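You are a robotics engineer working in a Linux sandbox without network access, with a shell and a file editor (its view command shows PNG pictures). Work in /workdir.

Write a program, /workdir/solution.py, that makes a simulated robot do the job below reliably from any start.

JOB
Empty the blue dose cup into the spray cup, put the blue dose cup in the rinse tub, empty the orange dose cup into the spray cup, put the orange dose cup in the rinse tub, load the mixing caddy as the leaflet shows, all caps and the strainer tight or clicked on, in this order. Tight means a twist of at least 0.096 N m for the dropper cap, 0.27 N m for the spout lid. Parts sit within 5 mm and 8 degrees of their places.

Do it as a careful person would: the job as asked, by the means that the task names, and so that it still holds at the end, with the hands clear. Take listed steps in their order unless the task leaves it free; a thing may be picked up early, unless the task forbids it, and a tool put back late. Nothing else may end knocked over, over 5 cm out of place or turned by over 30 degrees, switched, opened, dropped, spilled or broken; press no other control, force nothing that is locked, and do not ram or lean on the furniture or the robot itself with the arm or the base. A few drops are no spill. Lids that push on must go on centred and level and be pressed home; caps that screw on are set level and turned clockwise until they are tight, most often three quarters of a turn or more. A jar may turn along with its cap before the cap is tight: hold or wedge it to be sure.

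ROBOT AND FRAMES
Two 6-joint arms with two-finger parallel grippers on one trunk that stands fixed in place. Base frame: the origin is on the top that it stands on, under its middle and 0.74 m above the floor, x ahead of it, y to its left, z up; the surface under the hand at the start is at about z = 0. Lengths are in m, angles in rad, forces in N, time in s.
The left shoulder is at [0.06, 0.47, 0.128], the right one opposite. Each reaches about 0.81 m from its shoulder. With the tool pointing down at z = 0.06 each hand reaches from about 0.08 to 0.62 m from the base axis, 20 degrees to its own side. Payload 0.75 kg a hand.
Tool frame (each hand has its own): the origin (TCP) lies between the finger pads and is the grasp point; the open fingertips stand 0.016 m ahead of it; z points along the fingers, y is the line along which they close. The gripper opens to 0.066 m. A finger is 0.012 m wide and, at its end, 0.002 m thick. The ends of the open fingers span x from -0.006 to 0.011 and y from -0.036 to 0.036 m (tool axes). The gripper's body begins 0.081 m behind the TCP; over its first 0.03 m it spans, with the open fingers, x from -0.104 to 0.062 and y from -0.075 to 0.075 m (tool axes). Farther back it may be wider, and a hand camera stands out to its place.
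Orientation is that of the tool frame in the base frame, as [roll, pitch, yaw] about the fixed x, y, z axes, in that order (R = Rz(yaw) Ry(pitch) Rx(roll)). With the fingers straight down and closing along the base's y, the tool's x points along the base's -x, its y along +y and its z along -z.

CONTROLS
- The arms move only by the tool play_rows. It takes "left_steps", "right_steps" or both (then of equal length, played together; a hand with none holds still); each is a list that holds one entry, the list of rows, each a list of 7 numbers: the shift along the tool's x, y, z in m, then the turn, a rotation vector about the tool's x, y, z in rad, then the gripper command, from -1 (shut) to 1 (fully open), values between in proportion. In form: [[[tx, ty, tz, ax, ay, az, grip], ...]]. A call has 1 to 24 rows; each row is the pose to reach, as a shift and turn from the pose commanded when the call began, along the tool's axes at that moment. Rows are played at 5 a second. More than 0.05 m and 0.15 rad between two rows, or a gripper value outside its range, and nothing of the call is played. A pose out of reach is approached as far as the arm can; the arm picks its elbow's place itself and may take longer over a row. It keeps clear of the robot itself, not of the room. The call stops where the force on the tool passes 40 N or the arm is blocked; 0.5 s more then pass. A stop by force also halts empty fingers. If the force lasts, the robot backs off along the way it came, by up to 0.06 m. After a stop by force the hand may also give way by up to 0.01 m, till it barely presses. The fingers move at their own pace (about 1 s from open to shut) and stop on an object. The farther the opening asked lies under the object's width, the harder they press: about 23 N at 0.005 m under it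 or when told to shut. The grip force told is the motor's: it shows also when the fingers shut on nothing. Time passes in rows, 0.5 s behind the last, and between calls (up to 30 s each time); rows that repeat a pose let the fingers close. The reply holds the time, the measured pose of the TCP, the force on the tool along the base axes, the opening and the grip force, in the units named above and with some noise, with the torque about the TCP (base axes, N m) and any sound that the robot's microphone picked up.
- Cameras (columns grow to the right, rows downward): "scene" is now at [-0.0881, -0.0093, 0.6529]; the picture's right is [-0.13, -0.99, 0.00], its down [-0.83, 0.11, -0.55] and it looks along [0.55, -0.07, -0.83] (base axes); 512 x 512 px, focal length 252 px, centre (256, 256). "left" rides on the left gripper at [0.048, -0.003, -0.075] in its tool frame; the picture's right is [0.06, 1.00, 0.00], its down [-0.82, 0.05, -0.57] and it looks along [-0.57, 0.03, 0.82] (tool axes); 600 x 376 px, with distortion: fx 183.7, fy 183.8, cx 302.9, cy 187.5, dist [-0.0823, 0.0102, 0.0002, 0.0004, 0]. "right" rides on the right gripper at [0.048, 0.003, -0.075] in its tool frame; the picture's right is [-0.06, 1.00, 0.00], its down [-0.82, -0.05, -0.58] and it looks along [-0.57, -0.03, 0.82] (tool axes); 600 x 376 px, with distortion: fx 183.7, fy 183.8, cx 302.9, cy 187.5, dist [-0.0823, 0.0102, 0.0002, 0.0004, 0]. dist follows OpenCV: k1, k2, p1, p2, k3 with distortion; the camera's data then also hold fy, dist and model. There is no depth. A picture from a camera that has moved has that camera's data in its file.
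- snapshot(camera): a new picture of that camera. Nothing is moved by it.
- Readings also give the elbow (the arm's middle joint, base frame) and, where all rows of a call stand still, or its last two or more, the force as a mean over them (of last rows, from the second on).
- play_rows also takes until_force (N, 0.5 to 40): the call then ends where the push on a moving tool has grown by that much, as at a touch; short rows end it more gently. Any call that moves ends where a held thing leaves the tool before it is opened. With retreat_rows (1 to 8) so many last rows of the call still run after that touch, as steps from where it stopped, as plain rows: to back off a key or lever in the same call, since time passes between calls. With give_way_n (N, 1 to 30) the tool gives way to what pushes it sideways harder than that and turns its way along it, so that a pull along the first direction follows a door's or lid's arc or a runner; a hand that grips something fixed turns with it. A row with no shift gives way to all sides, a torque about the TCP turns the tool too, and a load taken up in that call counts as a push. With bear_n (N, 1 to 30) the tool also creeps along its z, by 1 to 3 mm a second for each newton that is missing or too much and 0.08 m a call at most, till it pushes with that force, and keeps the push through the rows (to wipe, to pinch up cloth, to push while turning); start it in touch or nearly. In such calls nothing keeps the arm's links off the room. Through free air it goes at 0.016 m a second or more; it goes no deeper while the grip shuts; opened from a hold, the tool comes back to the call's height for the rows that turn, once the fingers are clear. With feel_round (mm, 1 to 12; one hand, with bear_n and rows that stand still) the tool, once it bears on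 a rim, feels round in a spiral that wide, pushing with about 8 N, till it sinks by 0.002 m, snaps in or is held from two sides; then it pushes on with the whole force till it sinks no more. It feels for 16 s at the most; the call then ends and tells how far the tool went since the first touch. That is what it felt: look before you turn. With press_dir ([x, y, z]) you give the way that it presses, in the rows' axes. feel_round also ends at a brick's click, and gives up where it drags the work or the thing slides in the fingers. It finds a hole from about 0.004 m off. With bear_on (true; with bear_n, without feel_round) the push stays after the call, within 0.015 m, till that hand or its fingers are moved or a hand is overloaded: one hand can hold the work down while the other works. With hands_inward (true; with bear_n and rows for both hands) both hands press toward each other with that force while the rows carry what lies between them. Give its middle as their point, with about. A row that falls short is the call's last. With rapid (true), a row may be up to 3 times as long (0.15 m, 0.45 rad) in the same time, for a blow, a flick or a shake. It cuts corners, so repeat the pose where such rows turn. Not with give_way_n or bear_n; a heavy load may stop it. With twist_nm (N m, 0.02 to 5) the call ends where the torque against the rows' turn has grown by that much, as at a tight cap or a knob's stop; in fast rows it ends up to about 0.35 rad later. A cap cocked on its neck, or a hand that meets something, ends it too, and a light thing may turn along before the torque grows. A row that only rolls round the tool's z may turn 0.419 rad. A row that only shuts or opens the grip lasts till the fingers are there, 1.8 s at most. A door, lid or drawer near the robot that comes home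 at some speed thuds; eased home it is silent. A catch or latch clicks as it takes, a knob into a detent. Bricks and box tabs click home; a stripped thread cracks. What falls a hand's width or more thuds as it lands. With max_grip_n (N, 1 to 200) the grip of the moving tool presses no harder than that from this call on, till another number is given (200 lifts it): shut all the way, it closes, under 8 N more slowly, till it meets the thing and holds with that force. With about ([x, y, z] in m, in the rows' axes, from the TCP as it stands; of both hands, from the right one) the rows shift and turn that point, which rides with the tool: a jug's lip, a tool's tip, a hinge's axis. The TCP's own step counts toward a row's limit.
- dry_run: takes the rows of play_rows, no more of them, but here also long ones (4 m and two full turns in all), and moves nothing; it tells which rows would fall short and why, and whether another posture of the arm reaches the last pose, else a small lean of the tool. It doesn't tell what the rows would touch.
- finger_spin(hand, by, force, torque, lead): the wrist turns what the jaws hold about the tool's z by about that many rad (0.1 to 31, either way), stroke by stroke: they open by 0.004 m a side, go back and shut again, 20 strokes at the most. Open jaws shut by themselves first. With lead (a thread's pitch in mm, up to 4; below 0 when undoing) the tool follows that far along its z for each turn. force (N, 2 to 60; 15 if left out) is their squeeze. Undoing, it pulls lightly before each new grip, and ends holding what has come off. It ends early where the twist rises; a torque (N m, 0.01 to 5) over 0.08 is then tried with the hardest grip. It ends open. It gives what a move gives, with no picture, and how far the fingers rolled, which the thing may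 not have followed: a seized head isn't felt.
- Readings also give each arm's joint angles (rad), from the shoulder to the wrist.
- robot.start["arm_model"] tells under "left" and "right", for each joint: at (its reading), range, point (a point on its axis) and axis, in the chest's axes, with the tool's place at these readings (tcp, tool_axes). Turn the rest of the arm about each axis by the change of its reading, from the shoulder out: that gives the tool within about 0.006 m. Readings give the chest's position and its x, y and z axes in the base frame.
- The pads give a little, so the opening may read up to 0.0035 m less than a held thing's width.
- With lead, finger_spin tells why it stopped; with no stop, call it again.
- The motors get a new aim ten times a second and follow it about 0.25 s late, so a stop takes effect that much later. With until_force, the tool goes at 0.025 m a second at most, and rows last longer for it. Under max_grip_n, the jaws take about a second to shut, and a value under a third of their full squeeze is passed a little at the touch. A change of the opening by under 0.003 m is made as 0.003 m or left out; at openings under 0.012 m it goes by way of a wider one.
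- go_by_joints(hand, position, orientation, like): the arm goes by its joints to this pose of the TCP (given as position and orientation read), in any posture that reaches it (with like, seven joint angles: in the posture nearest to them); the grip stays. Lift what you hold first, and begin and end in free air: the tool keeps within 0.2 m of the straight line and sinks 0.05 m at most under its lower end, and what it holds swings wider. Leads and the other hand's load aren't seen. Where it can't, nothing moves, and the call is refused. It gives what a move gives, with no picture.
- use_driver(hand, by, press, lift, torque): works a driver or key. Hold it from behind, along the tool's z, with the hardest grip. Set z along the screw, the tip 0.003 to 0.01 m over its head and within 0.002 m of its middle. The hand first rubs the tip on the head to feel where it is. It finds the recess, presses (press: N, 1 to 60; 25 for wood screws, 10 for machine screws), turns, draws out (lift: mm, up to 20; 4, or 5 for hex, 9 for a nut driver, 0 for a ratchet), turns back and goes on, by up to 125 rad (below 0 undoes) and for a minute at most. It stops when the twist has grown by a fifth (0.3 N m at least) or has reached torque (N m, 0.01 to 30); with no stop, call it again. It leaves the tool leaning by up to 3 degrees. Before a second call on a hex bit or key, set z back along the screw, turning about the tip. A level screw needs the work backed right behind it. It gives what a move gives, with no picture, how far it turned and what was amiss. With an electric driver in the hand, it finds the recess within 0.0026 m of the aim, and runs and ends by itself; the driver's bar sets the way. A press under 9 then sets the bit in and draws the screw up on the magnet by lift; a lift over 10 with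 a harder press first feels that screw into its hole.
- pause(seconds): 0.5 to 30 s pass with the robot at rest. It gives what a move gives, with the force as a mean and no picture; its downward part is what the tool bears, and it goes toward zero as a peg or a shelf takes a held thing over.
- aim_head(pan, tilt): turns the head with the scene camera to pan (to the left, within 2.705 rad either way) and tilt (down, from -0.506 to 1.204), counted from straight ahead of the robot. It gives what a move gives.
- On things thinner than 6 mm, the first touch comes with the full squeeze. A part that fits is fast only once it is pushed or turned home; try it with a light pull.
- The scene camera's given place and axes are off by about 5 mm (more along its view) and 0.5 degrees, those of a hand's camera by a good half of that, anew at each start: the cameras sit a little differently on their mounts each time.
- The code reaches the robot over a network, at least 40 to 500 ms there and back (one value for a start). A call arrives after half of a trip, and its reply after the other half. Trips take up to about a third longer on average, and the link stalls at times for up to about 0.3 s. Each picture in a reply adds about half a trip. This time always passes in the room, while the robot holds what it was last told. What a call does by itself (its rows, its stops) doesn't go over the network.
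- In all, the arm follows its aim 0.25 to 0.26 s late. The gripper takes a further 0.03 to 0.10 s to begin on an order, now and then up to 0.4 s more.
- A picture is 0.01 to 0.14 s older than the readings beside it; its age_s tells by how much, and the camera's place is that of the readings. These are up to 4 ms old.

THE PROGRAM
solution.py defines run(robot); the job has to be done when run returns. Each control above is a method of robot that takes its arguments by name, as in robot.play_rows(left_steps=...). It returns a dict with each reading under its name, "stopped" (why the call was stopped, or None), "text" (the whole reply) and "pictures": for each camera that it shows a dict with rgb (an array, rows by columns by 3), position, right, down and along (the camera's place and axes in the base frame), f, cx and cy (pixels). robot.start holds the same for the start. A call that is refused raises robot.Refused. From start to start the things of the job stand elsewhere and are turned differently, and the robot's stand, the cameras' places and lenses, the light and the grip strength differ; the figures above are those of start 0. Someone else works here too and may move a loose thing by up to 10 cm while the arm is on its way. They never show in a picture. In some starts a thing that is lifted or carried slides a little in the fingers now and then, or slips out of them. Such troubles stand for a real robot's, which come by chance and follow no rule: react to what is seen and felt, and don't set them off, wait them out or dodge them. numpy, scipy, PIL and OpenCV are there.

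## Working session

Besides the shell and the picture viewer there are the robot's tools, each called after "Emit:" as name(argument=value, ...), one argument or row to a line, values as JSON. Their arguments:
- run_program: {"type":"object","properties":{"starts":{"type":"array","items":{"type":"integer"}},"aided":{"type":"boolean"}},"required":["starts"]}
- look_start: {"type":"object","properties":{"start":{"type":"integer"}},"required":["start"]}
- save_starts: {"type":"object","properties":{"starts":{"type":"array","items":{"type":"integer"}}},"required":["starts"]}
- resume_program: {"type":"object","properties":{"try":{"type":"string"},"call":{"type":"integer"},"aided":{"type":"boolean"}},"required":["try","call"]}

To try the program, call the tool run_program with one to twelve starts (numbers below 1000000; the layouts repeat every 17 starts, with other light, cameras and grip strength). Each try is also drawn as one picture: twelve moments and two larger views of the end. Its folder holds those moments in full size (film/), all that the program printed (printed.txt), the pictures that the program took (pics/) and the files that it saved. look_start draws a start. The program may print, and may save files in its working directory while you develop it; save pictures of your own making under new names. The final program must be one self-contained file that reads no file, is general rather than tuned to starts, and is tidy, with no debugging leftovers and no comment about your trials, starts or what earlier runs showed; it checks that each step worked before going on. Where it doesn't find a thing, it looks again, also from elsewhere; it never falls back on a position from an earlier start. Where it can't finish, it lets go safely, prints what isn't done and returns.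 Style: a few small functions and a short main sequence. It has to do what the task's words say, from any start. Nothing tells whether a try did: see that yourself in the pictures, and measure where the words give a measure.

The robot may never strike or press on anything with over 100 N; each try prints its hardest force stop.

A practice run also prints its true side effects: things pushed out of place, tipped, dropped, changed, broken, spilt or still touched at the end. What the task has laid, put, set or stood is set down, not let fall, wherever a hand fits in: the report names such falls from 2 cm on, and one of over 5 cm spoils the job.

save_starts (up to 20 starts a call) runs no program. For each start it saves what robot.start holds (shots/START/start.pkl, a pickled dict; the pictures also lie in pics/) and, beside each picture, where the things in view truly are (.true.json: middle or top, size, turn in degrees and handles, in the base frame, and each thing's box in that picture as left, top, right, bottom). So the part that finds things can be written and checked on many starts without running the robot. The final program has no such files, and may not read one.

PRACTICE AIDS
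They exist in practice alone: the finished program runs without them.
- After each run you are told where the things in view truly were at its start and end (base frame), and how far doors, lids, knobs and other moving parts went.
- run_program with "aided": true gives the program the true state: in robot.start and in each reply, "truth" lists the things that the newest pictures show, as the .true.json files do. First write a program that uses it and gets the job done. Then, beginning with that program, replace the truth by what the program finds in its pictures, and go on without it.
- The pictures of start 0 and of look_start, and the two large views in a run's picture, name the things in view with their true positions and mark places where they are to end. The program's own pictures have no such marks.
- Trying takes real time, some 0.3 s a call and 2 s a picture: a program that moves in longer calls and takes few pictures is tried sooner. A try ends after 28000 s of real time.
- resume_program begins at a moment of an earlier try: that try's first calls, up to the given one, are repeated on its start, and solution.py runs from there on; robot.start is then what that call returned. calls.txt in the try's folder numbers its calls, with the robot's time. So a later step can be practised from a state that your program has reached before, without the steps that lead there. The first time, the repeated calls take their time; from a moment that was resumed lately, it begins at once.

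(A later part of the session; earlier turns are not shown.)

View /workdir/view/a.png

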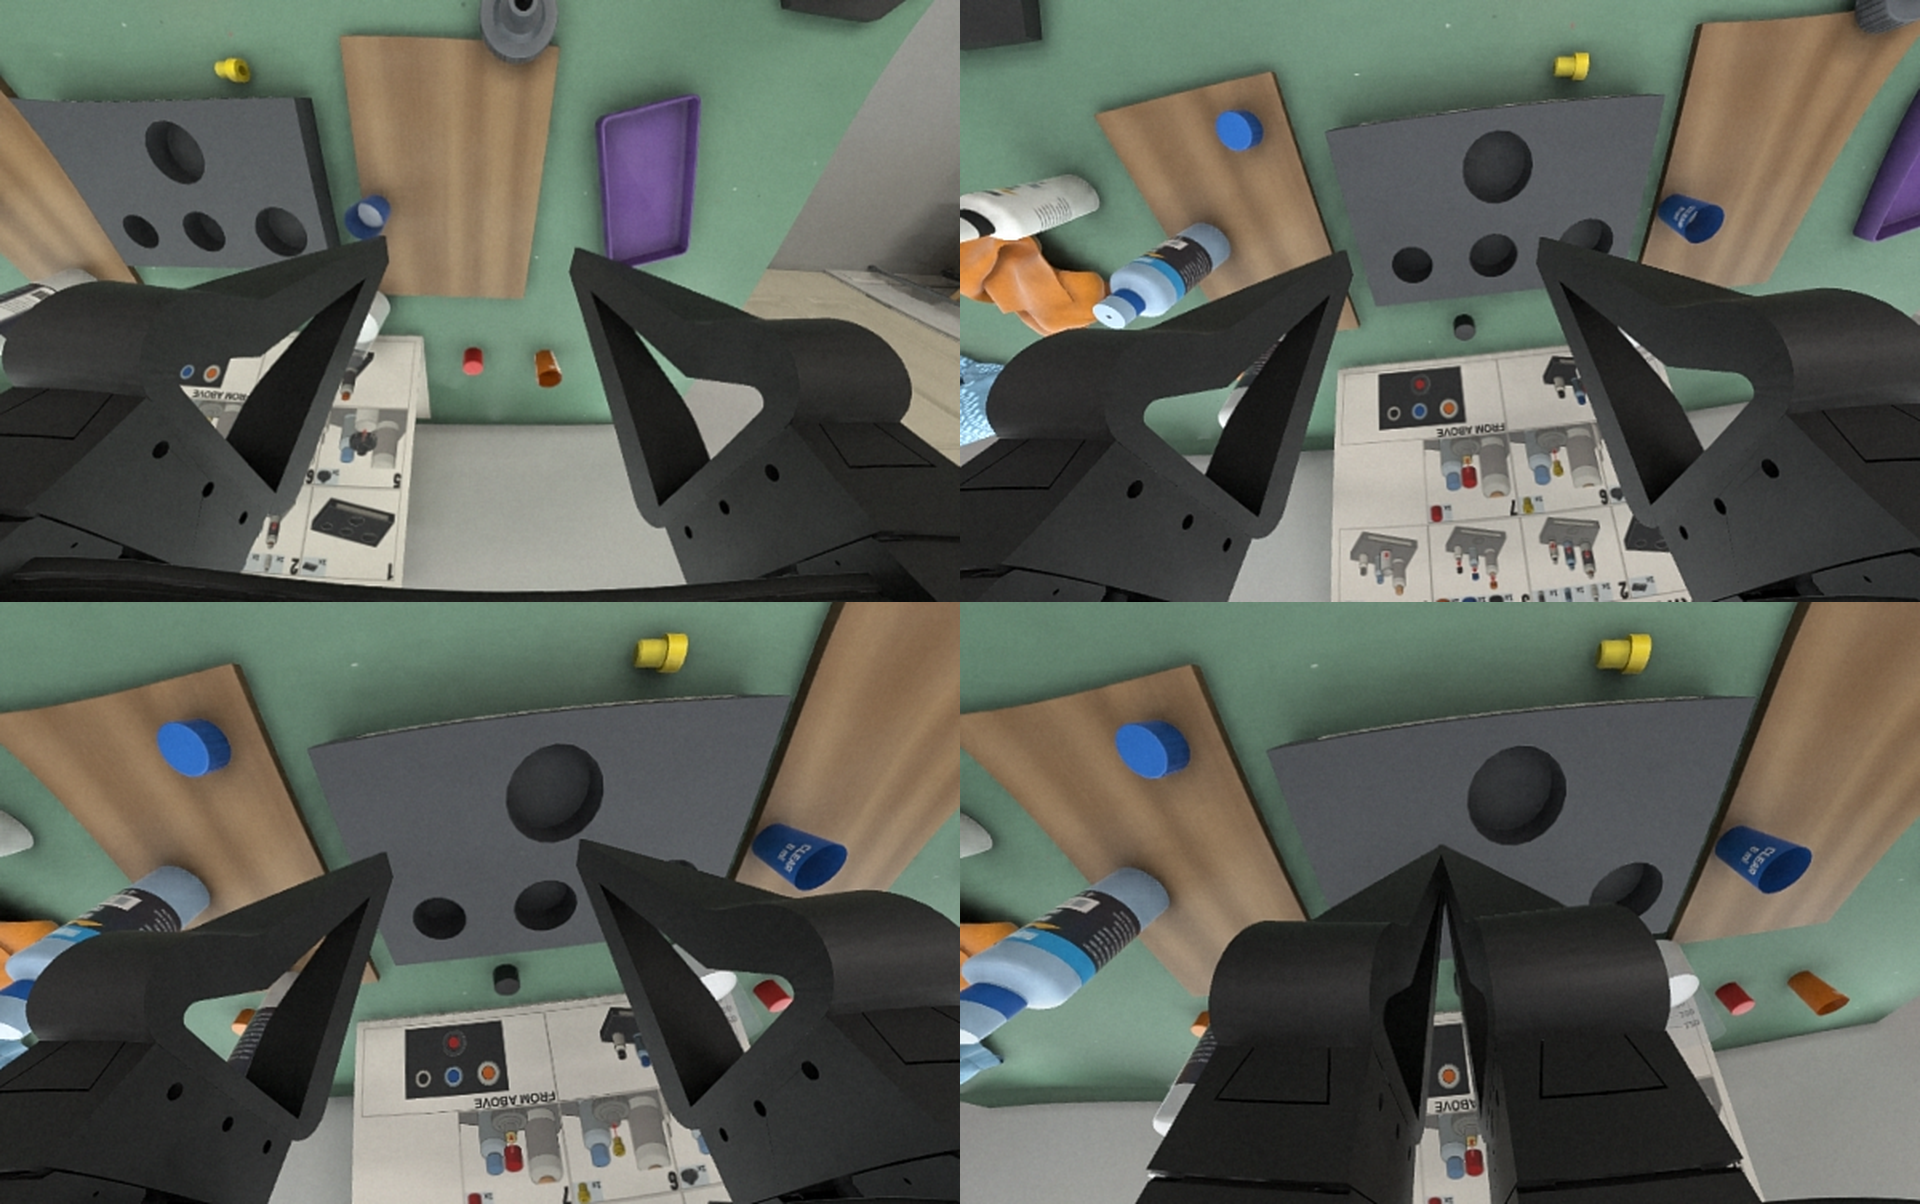

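View /workdir/runs/002_start0/film.png

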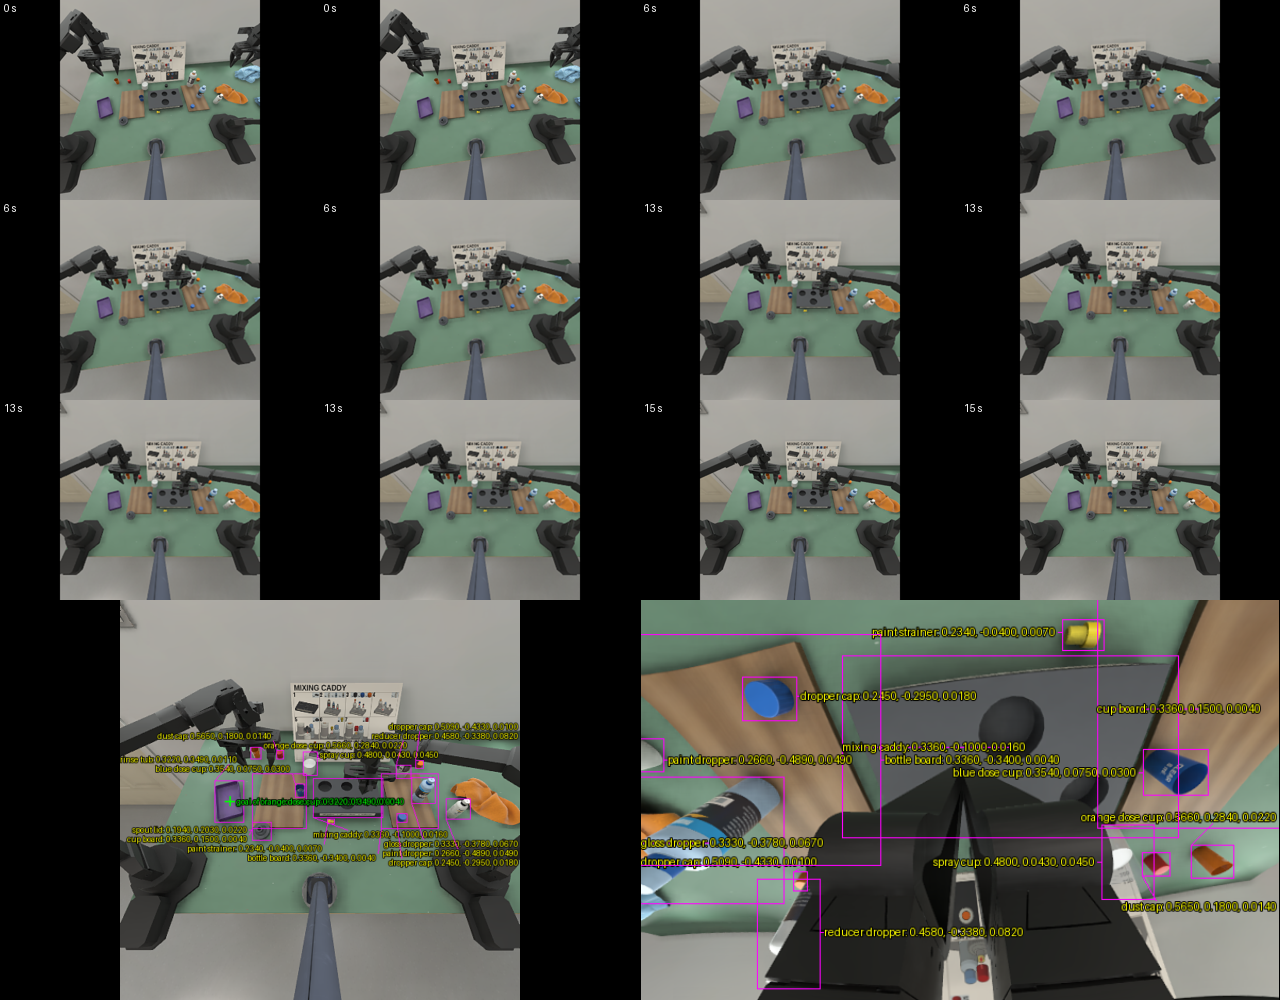

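```bash
cd /workdir; mkdir -p dev; cat > dev/kin0.py <<'EOF'
import numpy as np
from scipy.spatial.transform import Rotation as Rot
SIGN={'left':np.array([-1,1,1,-1,1,-1.]),'right':np.ones(6)}
SH={'left':np.array([0.06,0.47,0.128]),'right':np.array([0.06,-0.47,0.128])}
def Rz(a): c,s=np.cos(a),np.sin(a); return np.array([[c,-s,0],[s,c,0],[0,0,1.]])
def Ry(a): c,s=np.cos(a),np.sin(a); return np.array([[c,0,s],[0,1,0],[-s,0,c]])
def Rx(a): c,s=np.cos(a),np.sin(a); return np.array([[1,0,0],[0,c,-s],[0,s,c]])
def canon(h,j): return SIGN[h]*np.array(j)[[0,1,3,4,5,6]]
def fk(h,q):
    R1=Rz(q[0]); R3=R1@Ry(q[1]+q[2]); R=R3@Rz(q[3])@Ry(q[4])@Rz(q[5])
    T=np.eye(4); T[:3,:3]=R
    T[:3,3]=SH[h]+R1@Ry(q[1])@[0.06,0,0.3]+R3@[0,0,0.3]+0.1997*R[:,2]
    return T
def pose(r,h):
    T=np.eye(4); T[:3,:3]=Rot.from_euler('xyz',r[h+'_orientation']).as_matrix(); T[:3,3]=r[h+'_position']; return T
def campose(p):
    T=np.eye(4); T[:3,:3]=Rot.from_matrix(np.c_[p['right'],p['down'],p['along']]).as_matrix(); T[:3,3]=p['position']; return T
EOF
python3 - <<'EOF'
import sys; sys.path.insert(0,'/workdir/dev')
from kin0 import *
import pickle
np.set_printoptions(precision=4,suppress=True,linewidth=200)
for i in range(17):
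    s=pickle.load(open(f'/workdir/shots/{i}/start.pkl','rb'))
    o=[]
    for h in ['left','right']:
        m=s['arm_model'][h]; q=canon(h,m['at']); T=fk(h,q)
        p=s['pictures'][h]
        M=np.linalg.inv(pose(s,h))@campose(p)
        o.append(f"{h} {np.array(s[h+'_position'])} fkerr {1000*np.abs(T[:3,3]-np.array(m['tcp'])-s['chest position']).max():.1f} cam {M[:3,3]} {Rot.from_matrix(M[:3,:3]).as_euler('xyz',degrees=True).round(1)} f {p['f']} {p['cx']} {p['cy']} {p['dist'][:2]}")
    p=s['pictures']['scene']
    print(i,o[0]); print('  ',o[1]); print('   scene',p['position'],p['f'],p['cx'],s['head pan, tilt'],s['chest position'])
EOF
```

```text
0 left [0.3064 0.1789 0.338 ] fkerr 0.4 cam [ 0.0485 -0.0032 -0.0746] [-35.   -0.1  86.6] f 183.7 302.9 187.5 [-0.0823  0.0102]
   right [ 0.3001 -0.4699  0.3266] fkerr 0.4 cam [ 0.0471  0.0024 -0.0749] [-35.1  -0.1  93.4] f 183.7 302.9 187.5 [-0.0823  0.0102]
   scene [-0.0881 -0.0093  0.6529] 251.8 256.0 [-0.129, 0.986] [-0.0001, -0.0, 0.1279]
1 left [0.3047 0.1804 0.3381] fkerr 0.2 cam [ 0.0479 -0.002  -0.0746] [-35.1   0.   86.6] f 183.7 302.9 187.5 [-0.0823  0.0102]
   right [ 0.3009 -0.4702  0.3263] fkerr 0.4 cam [ 0.0482  0.0025 -0.0746] [-35.2   0.   93.5] f 183.7 302.9 187.5 [-0.0823  0.0102]
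   scene [-0.0888 -0.0051  0.6515] 212.6 256.0 [-0.072, 1.004] [-0.0, -0.0001, 0.128]
2 left [0.3284 0.3861 0.3393] fkerr 0.2 cam [ 0.0497 -0.0027 -0.074 ] [-35.   -0.1  86.5] f 183.7 302.9 187.5 [-0.0823  0.0102]
   right [ 0.3006 -0.4704  0.3259] fkerr 0.2 cam [ 0.0473  0.0029 -0.0748] [-35.   -0.1  93.4] f 183.7 302.9 187.5 [-0.0823  0.0102]
   scene [-0.0849  0.0046  0.6561] 200.2 256.0 [0.061, 0.942] [0.0001, -0.0002, 0.128]
3 left [0.31   0.2816 0.3386] fkerr 0.2 cam [ 0.0479 -0.0037 -0.0745] [-35.1   0.1  86.6] f 183.7 302.9 187.5 [-0.0823  0.0102]
   right [ 0.3005 -0.4701  0.3265] fkerr 0.3 cam [ 0.0471  0.0027 -0.0749] [-35.    0.   93.4] f 183.7 302.9 187.5 [-0.0823  0.0102]
   scene [-0.0901 -0.0003  0.6501] 244.0 256.0 [-0.005, 1.025] [0.0002, 0.0, 0.1279]
4 left [0.263  0.1229 0.3379] fkerr 0.3 cam [ 0.0468 -0.0022 -0.0745] [-35.2  -0.1  86.5] f 183.7 302.9 187.5 [-0.0823  0.0102]
   right [ 0.273  -0.0994  0.3366] fkerr 0.4 cam [ 0.0486  0.0027 -0.0744] [-35.1  -0.1  93.3] f 183.7 302.9 187.5 [-0.0823  0.0102]
   scene [-0.0888 -0.0058  0.6515] 203.2 256.0 [-0.08, 1.004] [-0.0, -0.0001, 0.1279]
5 left [0.3126 0.2789 0.3382] fkerr 0.3 cam [ 0.0467 -0.0021 -0.075 ] [-35.1  -0.1  86.4] f 183.7 302.9 187.5 [-0.0823  0.0102]
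   right [ 0.3006 -0.47    0.3256] fkerr 0.2 cam [ 0.0481  0.0029 -0.0749] [-35.1  -0.   93.3] f 183.7 302.9 187.5 [-0.0823  0.0102]
   scene [-0.092   0.0033  0.6482] 254.3 256.0 [0.047, 1.052] [0.0002, -0.0, 0.128]
6 left [0.2687 0.2317 0.3667] fkerr 0.5 cam [ 0.0466 -0.0028 -0.075 ] [-35.    0.1  86.5] f 183.7 302.9 187.5 [-0.0823  0.0102]
   right [ 0.3004 -0.4699  0.3262] fkerr 0.5 cam [ 0.0478  0.0031 -0.0752] [-35.    0.1  93.4] f 183.7 302.9 187.5 [-0.0823  0.0102]
   scene [-0.0867 -0.0009  0.6538] 244.4 256.0 [-0.012, 0.974] [-0.0001, 0.0001, 0.1279]
7 left [0.2971 0.2952 0.3385] fkerr 0.3 cam [ 0.0489 -0.0032 -0.0746] [-35.1   0.   86.7] f 183.7 302.9 187.5 [-0.0823  0.0102]
   right [ 0.3009 -0.4702  0.3264] fkerr 0.3 cam [ 0.0473  0.0026 -0.0747] [-35.1  -0.   93.4] f 183.7 302.9 187.5 [-0.0823  0.0102]
   scene [-0.0975  0.0012  0.643 ] 194.9 256.0 [0.021, 1.131] [0.0, 0.0, 0.128]
8 left [0.2707 0.1056 0.337 ] fkerr 0.5 cam [ 0.0467 -0.0028 -0.0747] [-35.1  -0.   86.6] f 183.7 302.9 187.5 [-0.0823  0.0102]
   right [ 0.3003 -0.4701  0.3328] fkerr 0.4 cam [ 0.0476  0.0033 -0.0748] [-35.1   0.   93.5] f 183.7 302.9 187.5 [-0.0823  0.0102]
   scene [-0.0975 -0.0108  0.6439] 220.4 256.0 [-0.171, 1.117] [-0.0001, 0.0001, 0.128]
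9 left [0.3042 0.2879 0.3386] fkerr 0.3 cam [ 0.0483 -0.0037 -0.0746] [-35.2  -0.   86.7] f 183.7 302.9 187.5 [-0.0823  0.0102]
   right [ 0.3004 -0.4699  0.3264] fkerr 0.3 cam [ 0.0473  0.0026 -0.075 ] [-35.2  -0.   93.5] f 183.7 302.9 187.5 [-0.0823  0.0102]
   scene [-0.087   0.0044  0.6536] 203.5 256.0 [0.061, 0.976] [-0.0, -0.0001, 0.128]
10 left [0.2968 0.1952 0.3379] fkerr 0.4 cam [ 0.0489 -0.0021 -0.0747] [-35.2   0.   86.6] f 183.7 302.9 187.5 [-0.0823  0.0102]
   right [ 0.3001 -0.4701  0.3264] fkerr 0.5 cam [ 0.0479  0.0024 -0.0743] [-35.2   0.1  93.4] f 183.7 302.9 187.5 [-0.0823  0.0102]
   scene [-0.1005 -0.0008  0.6406] 225.1 256.0 [-0.014, 1.171] [-0.0001, -0.0, 0.1281]
11 left [0.2789 0.3128 0.3392] fkerr 0.3 cam [ 0.0484 -0.0036 -0.075 ] [-35.1  -0.1  86.6] f 183.7 302.9 187.5 [-0.0823  0.0102]
   right [ 0.3005 -0.4699  0.3265] fkerr 0.3 cam [ 0.0471  0.0027 -0.0749] [-35.1  -0.1  93.5] f 183.7 302.9 187.5 [-0.0823  0.0102]
   scene [-0.0812  0.0075  0.6613] 199.5 256.0 [0.096, 0.874] [0.0001, -0.0, 0.1281]
12 left [0.2654 0.1183 0.3376] fkerr 0.4 cam [ 0.0467 -0.0021 -0.0749] [-35.   -0.   86.6] f 183.7 302.9 187.5 [-0.0823  0.0102]
   right [ 0.275  -0.0934  0.337 ] fkerr 0.4 cam [ 0.0483  0.0029 -0.0746] [-35.1  -0.1  93.4] f 183.7 302.9 187.5 [-0.0823  0.0102]
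   scene [-0.0842 -0.0051  0.6569] 217.1 256.0 [-0.066, 0.93] [0.0001, -0.0, 0.1282]
13 left [0.2574 0.1343 0.3374] fkerr 0.2 cam [ 0.0474 -0.0015 -0.0747] [-35.1   0.1  86.6] f 183.7 302.9 187.5 [-0.0823  0.0102]
   right [ 0.3009 -0.47    0.326 ] fkerr 0.3 cam [ 0.0486  0.0028 -0.0748] [-35.2   0.1  93.4] f 183.7 302.9 187.5 [-0.0823  0.0102]
   scene [-0.094  -0.0037  0.6462] 209.8 256.0 [-0.058, 1.082] [-0.0, -0.0001, 0.1279]
14 left [0.2947 0.1971 0.3383] fkerr 0.3 cam [ 0.0476 -0.0038 -0.0749] [-35.1   0.1  86.6] f 183.7 302.9 187.5 [-0.0823  0.0102]
   right [ 0.3009 -0.4699  0.3265] fkerr 0.4 cam [ 0.0477  0.0029 -0.0751] [-35.    0.1  93.4] f 183.7 302.9 187.5 [-0.0823  0.0102]
   scene [-0.0918 -0.006   0.6486] 209.9 256.0 [-0.087, 1.045] [-0.0, -0.0, 0.1281]
15 left [0.2746 0.2244 0.3384] fkerr 0.4 cam [ 0.047  -0.0025 -0.0747] [-35.2   0.   86.7] f 183.7 302.9 187.5 [-0.0823  0.0102]
   right [ 0.3002 -0.4699  0.3261] fkerr 0.4 cam [ 0.0479  0.0029 -0.0751] [-35.1   0.   93.5] f 183.7 302.9 187.5 [-0.0823  0.0102]
   scene [-0.0875  0.0057  0.6531] 216.7 256.0 [0.079, 0.983] [-0.0001, 0.0001, 0.128]
16 left [0.3084 0.1755 0.3382] fkerr 0.4 cam [ 0.0471 -0.0035 -0.0748] [-35.1   0.   86.7] f 183.7 302.9 187.5 [-0.0823  0.0102]
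   right [ 0.265  -0.1188  0.3372] fkerr 0.3 cam [ 0.0478  0.003  -0.0747] [-35.2   0.1  93.5] f 183.7 302.9 187.5 [-0.0823  0.0102]
   scene [-0.0884 -0.0111  0.6528] 251.2 256.0 [-0.154, 0.986] [0.0001, 0.0, 0.128]
```

```bash
cd /workdir; cat >> dev/kin0.py <<'EOF'
LO=np.array([-3.05,-1.81,0.25,-3.05,-1.83,-3.05]); HI=np.array([3.05,1.22,3.10,3.05,2.19,3.05])
L1=np.hypot(.06,.3); A1=np.arctan2(.06,.3); L2=.3
def ik(h,T):
    w=T[:3,3]-0.1997*T[:3,2]-SH[h]
    q1=np.arctan2(w[1],w[0]); r=np.hypot(w[0],w[1]); d=np.hypot(r,w[2])
    c=(d*d-L1*L1-L2*L2)/(2*L1*L2)
    if abs(c)>1: return []
    e=np.arccos(c); a=np.arctan2(r,w[2])-np.arctan2(L2*np.sin(e),L1+L2*c)
    q2=a-A1; q3=e+A1
    W=(Rz(q1)@Ry(q2+q3)).T@T[:3,:3]
    out=[]
    for s in (1,-1):
        q5=s*np.arccos(np.clip(W[2,2],-1,1)); q4=np.arctan2(s*W[1,2],s*W[0,2]); q6=np.arctan2(s*W[2,1],-s*W[2,0])
        q=np.array([q1,q2,q3,q4,q5,q6])
        if (q>LO).all() and (q<HI).all(): out.append(q)
    return out
def mk(p,R):
    T=np.eye(4); T[:3,:3]=R; T[:3,3]=p; return T
inv=np.linalg.inv
def row(T0,T,g):
    D=inv(T0)@T; return [*D[:3,3],*Rot.from_matrix(D[:3,:3]).as_rotvec(),g]
class Rec:
    def __init__(s,robot):
        s.r=robot; s.log=[]; s.start=robot.start; s.Refused=robot.Refused; s.log.append(('start',{},robot.start))
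    def __getattr__(s,n):
        def f(**k):
            r=getattr(s.r,n)(**k); s.log.append((n,k,r)); return r
        return f
    def save(s):
        import pickle; pickle.dump(s.log,open('log.pkl','wb'))
class Mv:
    def __init__(s,robot,h):
        s.r=robot; s.h=h; s.g=1; s.last=robot.start
        T=pose(robot.start,h); s.sync(T)
    def sync(s,T):
        s.last=s.r.go_by_joints(hand=s.h,position=T[:3,3].tolist(),orientation=Rot.from_matrix(T[:3,:3]).as_euler('xyz').tolist()); s.cmd=T
    def q(s): return canon(s.h,s.last[s.h+'_joint angles'])
    def play(s,Ts,**k):
        for i in range(0,len(Ts),24):
            ch=Ts[i:i+24]
            s.last=s.r.play_rows(**{s.h+'_steps':[[row(s.cmd,T,s.g) for T in ch]]},**k); s.cmd=ch[-1]
            if s.last['stopped']: print('STOP',s.last['stopped'])
    def goq(s,q):
        q0=min(ik(s.h,s.cmd),key=lambda x:np.abs(x-s.q()).sum())
        n=1
        while True:
            Ts=[fk(s.h,q0+(q-q0)*i/n) for i in range(n+1)]
            rs=[row(a,b,0) for a,b in zip(Ts,Ts[1:])]
            if all(np.linalg.norm(r[:3])<.04 and np.linalg.norm(r[3:6])<.13 for r in rs): break
            n+=1
        s.play(Ts[1:]+[Ts[-1]]*2)
EOF
cat > solution.py <<'EOF'
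import sys; sys.path.insert(0,'/workdir/dev')
from kin0 import *
PTS=np.array([[0,0,0.016]]+[[x,y,z] for x in(-.104,.062) for y in(-.075,.075) for z in(-.081,-.12)]+[[0,0,-.2]])
def ok(h,q):
    T=fk(h,q); P=PTS@T[:3,:3].T+T[:3,3]
    return P[:,0].max()<0.48 and P[:,0].min()>0.08 and P[:,2].min()>0.17
def run(robot):
    R=Rec(robot); rng=np.random.default_rng(1)
    c=[t for t in robot.start['truth'] if t['name']=='mixing caddy'][0]['centre']
    M={h:Mv(R,h) for h in ('left','right')}
    for h in M: M[h].goq(np.array([0,-.337,1.585,0,1.9,0]))
    for h in M:
        m=M[h]; n=0; q0=m.q()
        while n<30:
            p=np.array(c)+[rng.uniform(-.15,.1),rng.uniform(-.1,.1)+(.1 if h=='left' else -.06),rng.uniform(.16,.24)]
            az=np.arctan2(*(p-SH[h])[1::-1])+rng.uniform(-.8,.8)
            Rm=Rz(az)@Ry(np.pi-rng.uniform(-.2,1.1)*(rng.random()<.7))@Rz(rng.uniform(-3,3))
            T=mk(p,Rm); qs=[q for q in ik(h,T) if q[4]>.3 and abs(q[3])<1.5]
            if not qs: continue
            cam=T@mk([.048,0,-.075],Rot.from_euler('xyz',[-35,0,90],degrees=True).as_matrix())
            v=(inv(cam)@[*c,1])[:3]
            if not(v[2]>0 and abs(v[0]/v[2])<.6 and -.7<v[1]/v[2]<-.25): continue
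            if not all(ok(h,q0+(qs[0]-q0)*t) for t in np.linspace(0,1,20)): continue
            m.goq(qs[0]); q0=qs[0]; n+=1
            R.snapshot(camera=h); R.pause(seconds=.5)
            print(h,np.round(q0,3),np.round(1000*(m.q()-q0)),np.round(1000*(pose(m.last,h)[:3,3]-p),1))
        m.goq(np.array([0,-.337,1.585,0,1.9,0]))
    R.snapshot(camera='scene')
    R.save()
EOF
```

```text
(no output)
```

Emit:
run_program(
  starts=[0],
  aided=true,
)

```text
start 0: the program ran to its end; ended at 387 s after 206 calls; force stops 0; side effects: none; picture: runs/003_start0/film.png
truly, at the start (base frame, m): blue dose cup middle [0.354, 0.075, 0.03], turned -21.0 degrees; spray cup middle [0.48, 0.043, 0.045], turned 119.0 degrees; rinse tub inside top [0.322, 0.349, 0.004], turned -71.0 degrees; orange dose cup middle [0.566, 0.284, 0.022], turned -128.0 degrees; mixing caddy middle [0.336, -0.1, 0.016], turned -90.0 degrees; reducer dropper middle [0.458, -0.338, 0.082], turned 135.0 degrees; gloss dropper middle [0.333, -0.378, 0.067], turned -90.0 degrees; paint dropper middle [0.266, -0.489, 0.049], turned -98.0 degrees; dropper cap middle [0.509, -0.433, 0.01], turned 20.0 degrees; dropper cap middle [0.245, -0.295, 0.018], turned 90.0 degrees; dropper cap middle [0.475, -0.137, 0.01], turned -108.0 degrees; spout lid middle [0.194, 0.203, 0.022], turned -176.0 degrees; paint strainer middle [0.234, -0.04, 0.007], turned -22.0 degrees; dust cap middle [0.565, 0.18, 0.014], turned -24.0 degrees; cup board middle [0.336, 0.15, 0.004], turned -90.0 degrees; polishing cloth middle [0.338, -0.624, 0.017], its own corners [[0.346, -0.633, 0.001], [0.391, -0.539, 0.001], [0.364, -0.552, 0.034], [0.264, -0.756, 0.001]], 26% lying open
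truly, at the end (base frame, m): blue dose cup middle [0.354, 0.075, 0.03], turned -21.0 degrees; spray cup middle [0.48, 0.043, 0.045], turned 119.0 degrees; rinse tub inside top [0.322, 0.349, 0.004], turned -71.0 degrees; orange dose cup middle [0.566, 0.284, 0.022], turned -128.0 degrees; mixing caddy middle [0.336, -0.1, 0.016], turned -90.0 degrees; reducer dropper middle [0.458, -0.338, 0.082], turned 135.0 degrees; gloss dropper middle [0.333, -0.378, 0.067], turned -90.0 degrees; paint dropper middle [0.266, -0.489, 0.049], turned -98.0 degrees; dropper cap middle [0.509, -0.433, 0.01], turned 20.0 degrees; dropper cap middle [0.245, -0.295, 0.018], turned 90.0 degrees; dropper cap middle [0.475, -0.137, 0.01], turned -108.0 degrees; spout lid middle [0.194, 0.203, 0.022], turned -176.0 degrees; paint strainer middle [0.234, -0.04, 0.007], turned -22.0 degrees; dust cap middle [0.565, 0.18, 0.014], turned -24.0 degrees; rinse tub middle [0.322, 0.349, 0.011], turned -71.0 degrees; bottle board middle [0.336, -0.34, 0.004], turned -90.0 degrees
0.     1.874 -1.467] [ -3.  10.  -2.  -2.   9. -10.] [ 1.4 -1.5 -4.3]
right [ 0.708 -0.102  1.776  0.125  1.027 -1.171] [ 2. 27.  9. -6.  4. -5.] [ -0.8  -0.4 -15. ]
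right [ 1.008  0.454  0.905 -0.011  1.805  3.035] [-3.  9. 10.  1. -2. -3.] [ 0.8 -0.9 -6.6]
right [ 0.988  0.189  1.417 -0.129  1.337  0.06 ] [ 2. 45. -5.  3.  5.  3.] [  0.4   3.2 -19.5]
right [ 1.19  -0.046  1.663  0.     1.525 -0.52 ] [ 4. 37. -5. -5. -3.  9.] [  1.3   3.9 -11.6]
right [ 0.777 -0.03   1.714  0.     1.458  0.67 ] [ 5. 27. -7. -2.  6. -5.] [ 0.5  2.1 -7.1]
right [ 0.828  0.329  1.233  0.     1.58  -2.026] [ 1.  8.  8. -3. -2.  3.] [-0.7 -1.1 -5.9]
right [ 0.946  0.285  1.134 -0.017  1.65   1.075] [-4. 47.  2.  0.  6. -9.] [  2.9   1.6 -21. ]
right [ 1.176 -0.004  1.498 -0.     1.647 -0.284] [-1. 35. -1. -2.  2.  3.] [  2.1   2.9 -12.2]
right [ 1.111  0.148  1.477 -0.058  1.329  0.296] [ 8.  7.  3.  4. 13. -1.] [-4.9 -0.8 -4.3]
right [ 0.959  0.092  1.54   0.198  1.249 -2.605] [ 4. 41. -2. -4.  1.  8.] [  0.3   2.8 -17. ]
right [0.893 0.069 1.566 0.205 1.252 2.743] [ 4. 37.  1. -3. -2. -5.] [  0.8   2.3 -17. ]
right [0.975 0.591 0.631 0.121 2.033 2.956] [ -1.  -1.  29.   5. -15.  -5.] [-0.1 -0.3 -6.3]
right [ 0.769  0.286  1.174 -0.     1.681  2.966] [  4.  49. -10.   2.   8.  -2.] [  1.7   4.2 -18.5]
right [0.869 0.441 1.053 0.    1.647 2.477] [-3.  9.  6. -0.  9.  1.] [-0.1 -3.3 -5.8]
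right [0.897 0.142 1.367 0.    1.632 1.743] [-3. 45. -7.  2.  0.  6.] [  4.4   3.3 -15.3]
right [ 0.939 -0.366  2.043  0.087  1.078 -0.896] [ 2. 29. -6. -5.  8.  2.] [ 1.3  1.4 -8.2]
right [ 0.896  0.396  1.018 -0.024  1.775 -0.743] [ 3.  2. 20. -2. -7. -7.] [-1.9 -0.8 -6.3]
right [0.827 0.222 1.305 0.103 1.77  1.122] [ 4. 43. -1. -2. -2. -5.] [  2.3   3.6 -16.7]
right [ 0.43  -0.37   2.272  0.708  0.81  -0.651] [ 5. 26. -3. -8.  2. 10.] [ 0.2  1.1 -8.1]
right [ 0.824  0.072  1.594 -0.018  1.496 -2.369] [-2. -0. 17.  6. -7.  4.] [-2.5 -2.4 -4.3]
right [0.665 0.03  1.568 0.    1.543 0.576] [ 3. 36. 10. -0. -4. -5.] [  0.    1.5 -16.2]
right [ 0.986  0.166  1.46  -0.05   1.428 -2.226] [-3. -0. 18.  1. -2.  1.] [-1.4 -4.  -4.9]
right [ 0.858  0.171  1.357  0.     1.613 -2.348] [ 6.  5. 13. -7. -4.  4.] [-1.9 -0.2 -5.9]
right [ 0.674 -0.063  1.933  0.647  0.893  2.85 ] [ 1. 37. -4. -6.  2.  2.] [  1.3   1.3 -13.7]
right [ 1.172 -0.412  2.033 -0.248  1.297  1.773] [-3. 23. -3.  7.  0.  7.] [ 0.4  2.2 -6. ]
right [ 1.045  0.357  1.189 -0.     1.595 -1.016] [ 4.  1. 22. -3. -8.  5.] [-2.5 -2.1 -6.6]
```

```bash
cd /workdir; cat > dev/vis0.py <<'EOF'
from kin0 import *
import cv2,pickle
np.set_printoptions(precision=4,suppress=True,linewidth=200)
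def project(p,C,P):
    X=(P-C[:3,3])@C[:3,:3]; z=np.maximum(X[...,2],1e-3); x=X[...,0]/z; y=X[...,1]/z
    k1,k2,p1,p2,k3=p.get('dist',[0]*5); r2=x*x+y*y; g=1+k1*r2+k2*r2*r2
    return np.stack([p['f']*(x*g+2*p1*x*y+p2*(r2+2*x*x))+p['cx'],p.get('fy',p['f'])*(y*g+p1*(r2+2*y*y)+2*p2*x*y)+p['cy']],-1)
def ray(p,C,uv):
    K=np.array([[p['f'],0,p['cx']],[0,p.get('fy',p['f']),p['cy']],[0,0,1]])
    xy=cv2.undistortPointsIter(np.array(uv,float).reshape(-1,1,2),K,np.array(p.get('dist',[0.]*5),float),None,None,(3,50,1e-9)).reshape(-1,2)
    return np.c_[xy,np.ones(len(xy))]@C[:3,:3].T
def tile(ims,n,path):
    h,w=ims[0].shape[:2]; W=np.zeros((h*((len(ims)+n-1)//n),w*n,3),np.uint8)
    for j,im in enumerate(ims): W[j//n*h:j//n*h+im.shape[0],j%n*w:j%n*w+im.shape[1]]=im
    cv2.imwrite(path,W[...,::-1])
def dots(im,uv,c=(255,0,0),s=1):
    for u,v in uv:
        if np.isfinite(u) and abs(u)<5000 and abs(v)<5000: cv2.circle(im,(int(round((u+.5)*s-.5)),int(round((v+.5)*s-.5))),0,c,-1)
EOF
cat > dev/a1.py <<'EOF'
from vis0 import *
log=pickle.load(open('../runs/003_start0/log.pkl','rb'))
S=[(k['camera'],r['pictures'][k['camera']],log[i+1][2]) for i,(n,k,r) in enumerate(log[:-1]) if n=='snapshot']
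t=np.linspace(0,1,80)[:,None]; cs=np.array([[-.08,-.125,.032],[.08,-.125,.032],[.08,.125,.032],[-.08,.125,.032]])+[.336,-.1,0]
P=np.vstack([cs[i]*(1-t)+cs[(i+1)%4]*t for i in range(4)])
ims=[]
for h,p,r in S[::7]:
    im=p['rgb'].copy(); dots(im,project(p,campose(p),P)); ims.append(im)
tile(ims,3,'../view/a.png')
EOF
cd dev; python3 a1.py
```

```text
(no output)
```

View /workdir/view/a.png

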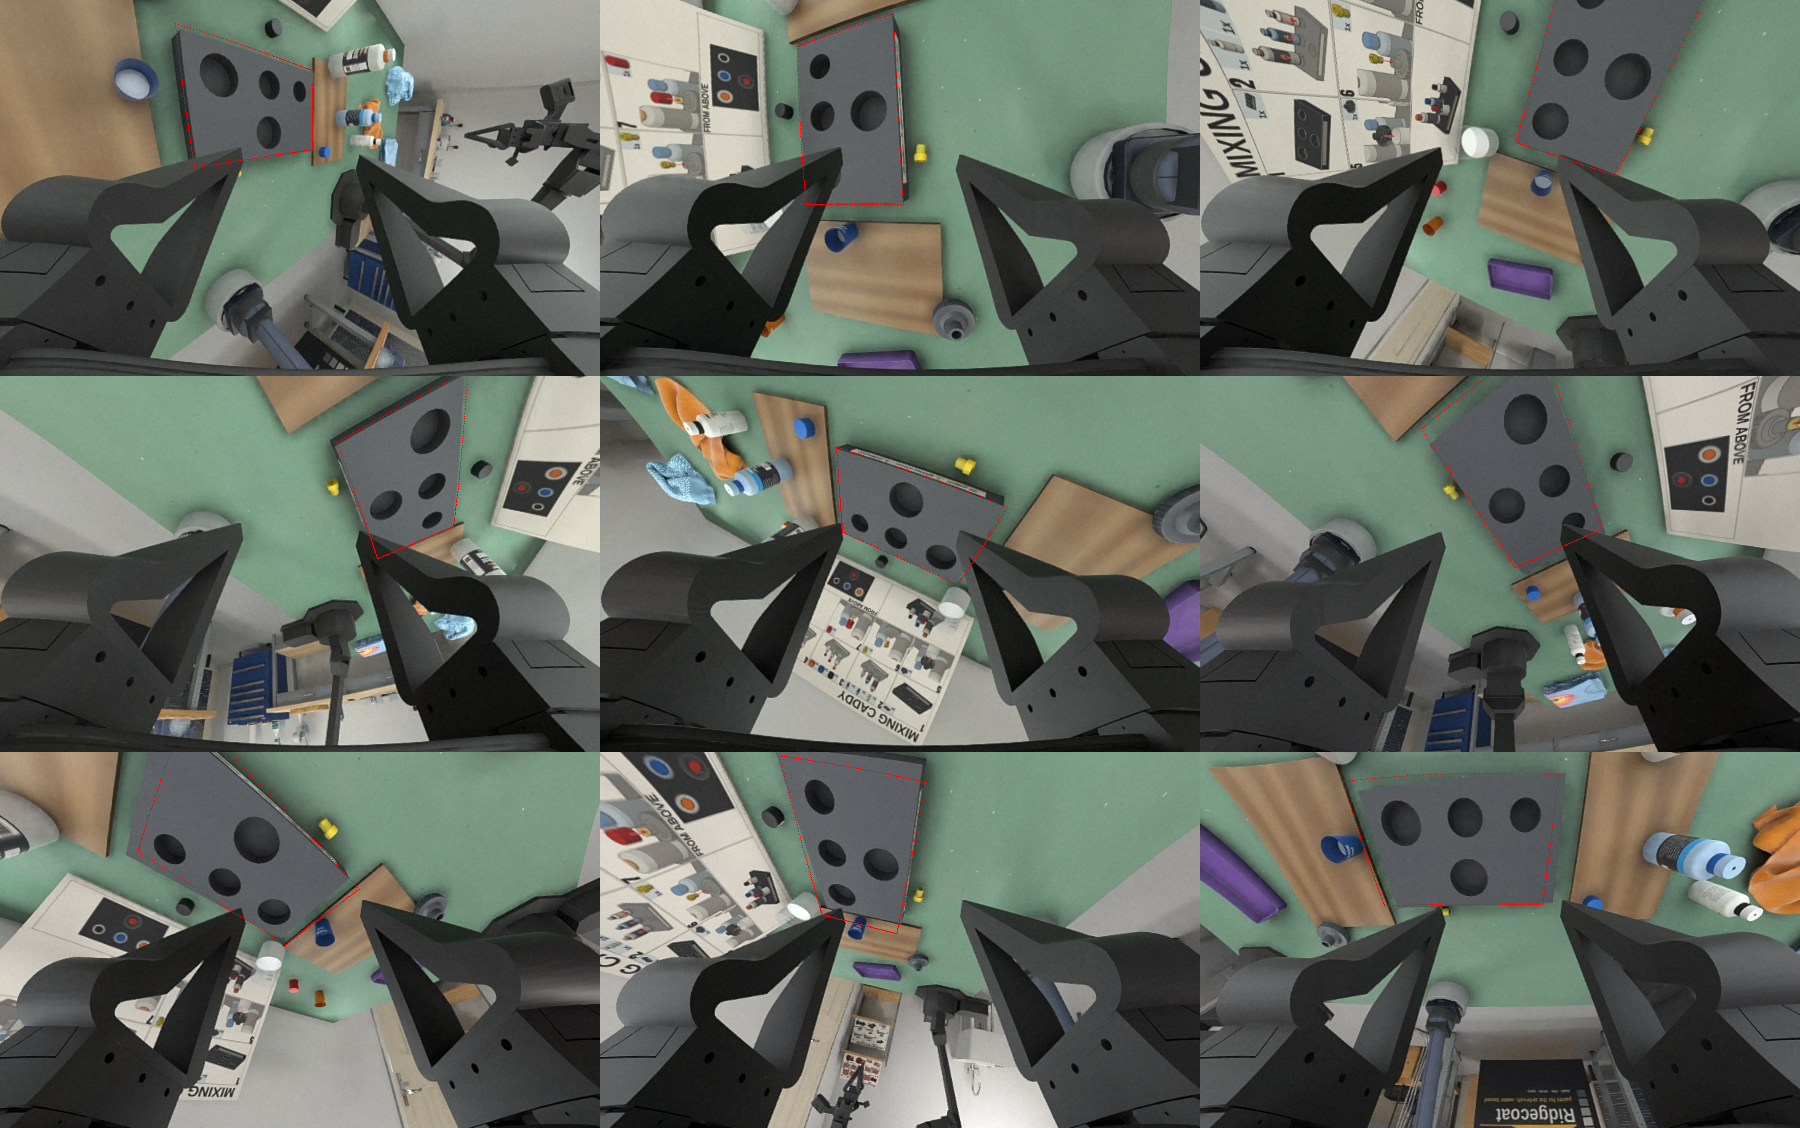

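```bash
cd /workdir/dev; cat > a2.py <<'EOF'
from vis0 import *
log=pickle.load(open('../runs/003_start0/log.pkl','rb'))
S=[(k['camera'],r['pictures'][k['camera']],log[i+1][2]) for i,(n,k,r) in enumerate(log[:-1]) if n=='snapshot']
out=[]
for h in ('left','right'):
    A=np.array([p['rgb'] for c,p,r in S if c==h]).astype(float)
    m=np.percentile(A.max(-1),90,axis=0)
    g=np.percentile(A[...,1]-A[...,0],95,axis=0)
    mask=((m<125)&(g<12)).astype(np.uint8); mask[:140]=0
    mask=cv2.morphologyEx(mask,cv2.MORPH_OPEN,np.ones((3,3)))
    np.save(f'mask_{h}.npy',mask)
    out+= [np.median(A,0).astype(np.uint8), np.dstack([mask*255]*3)]
h,p,r=S[28]
xs,ys=np.meshgrid(np.arange(-150,150,.5),np.arange(-94,94,.5))
P=np.dstack([.336-ys/1000,-.1-xs/1000,0*xs+.032]); uv=project(p,campose(p),P).astype(np.float32)
out.append(cv2.remap(p['rgb'],uv[...,0],uv[...,1],cv2.INTER_CUBIC))
h,p,r=S[14];uv=project(p,campose(p),P).astype(np.float32)
out.append(cv2.remap(p['rgb'],uv[...,0],uv[...,1],cv2.INTER_CUBIC))
tile(out,2,'../view/a.png')
EOF
python3 a2.py
```

```text
(no output)
```

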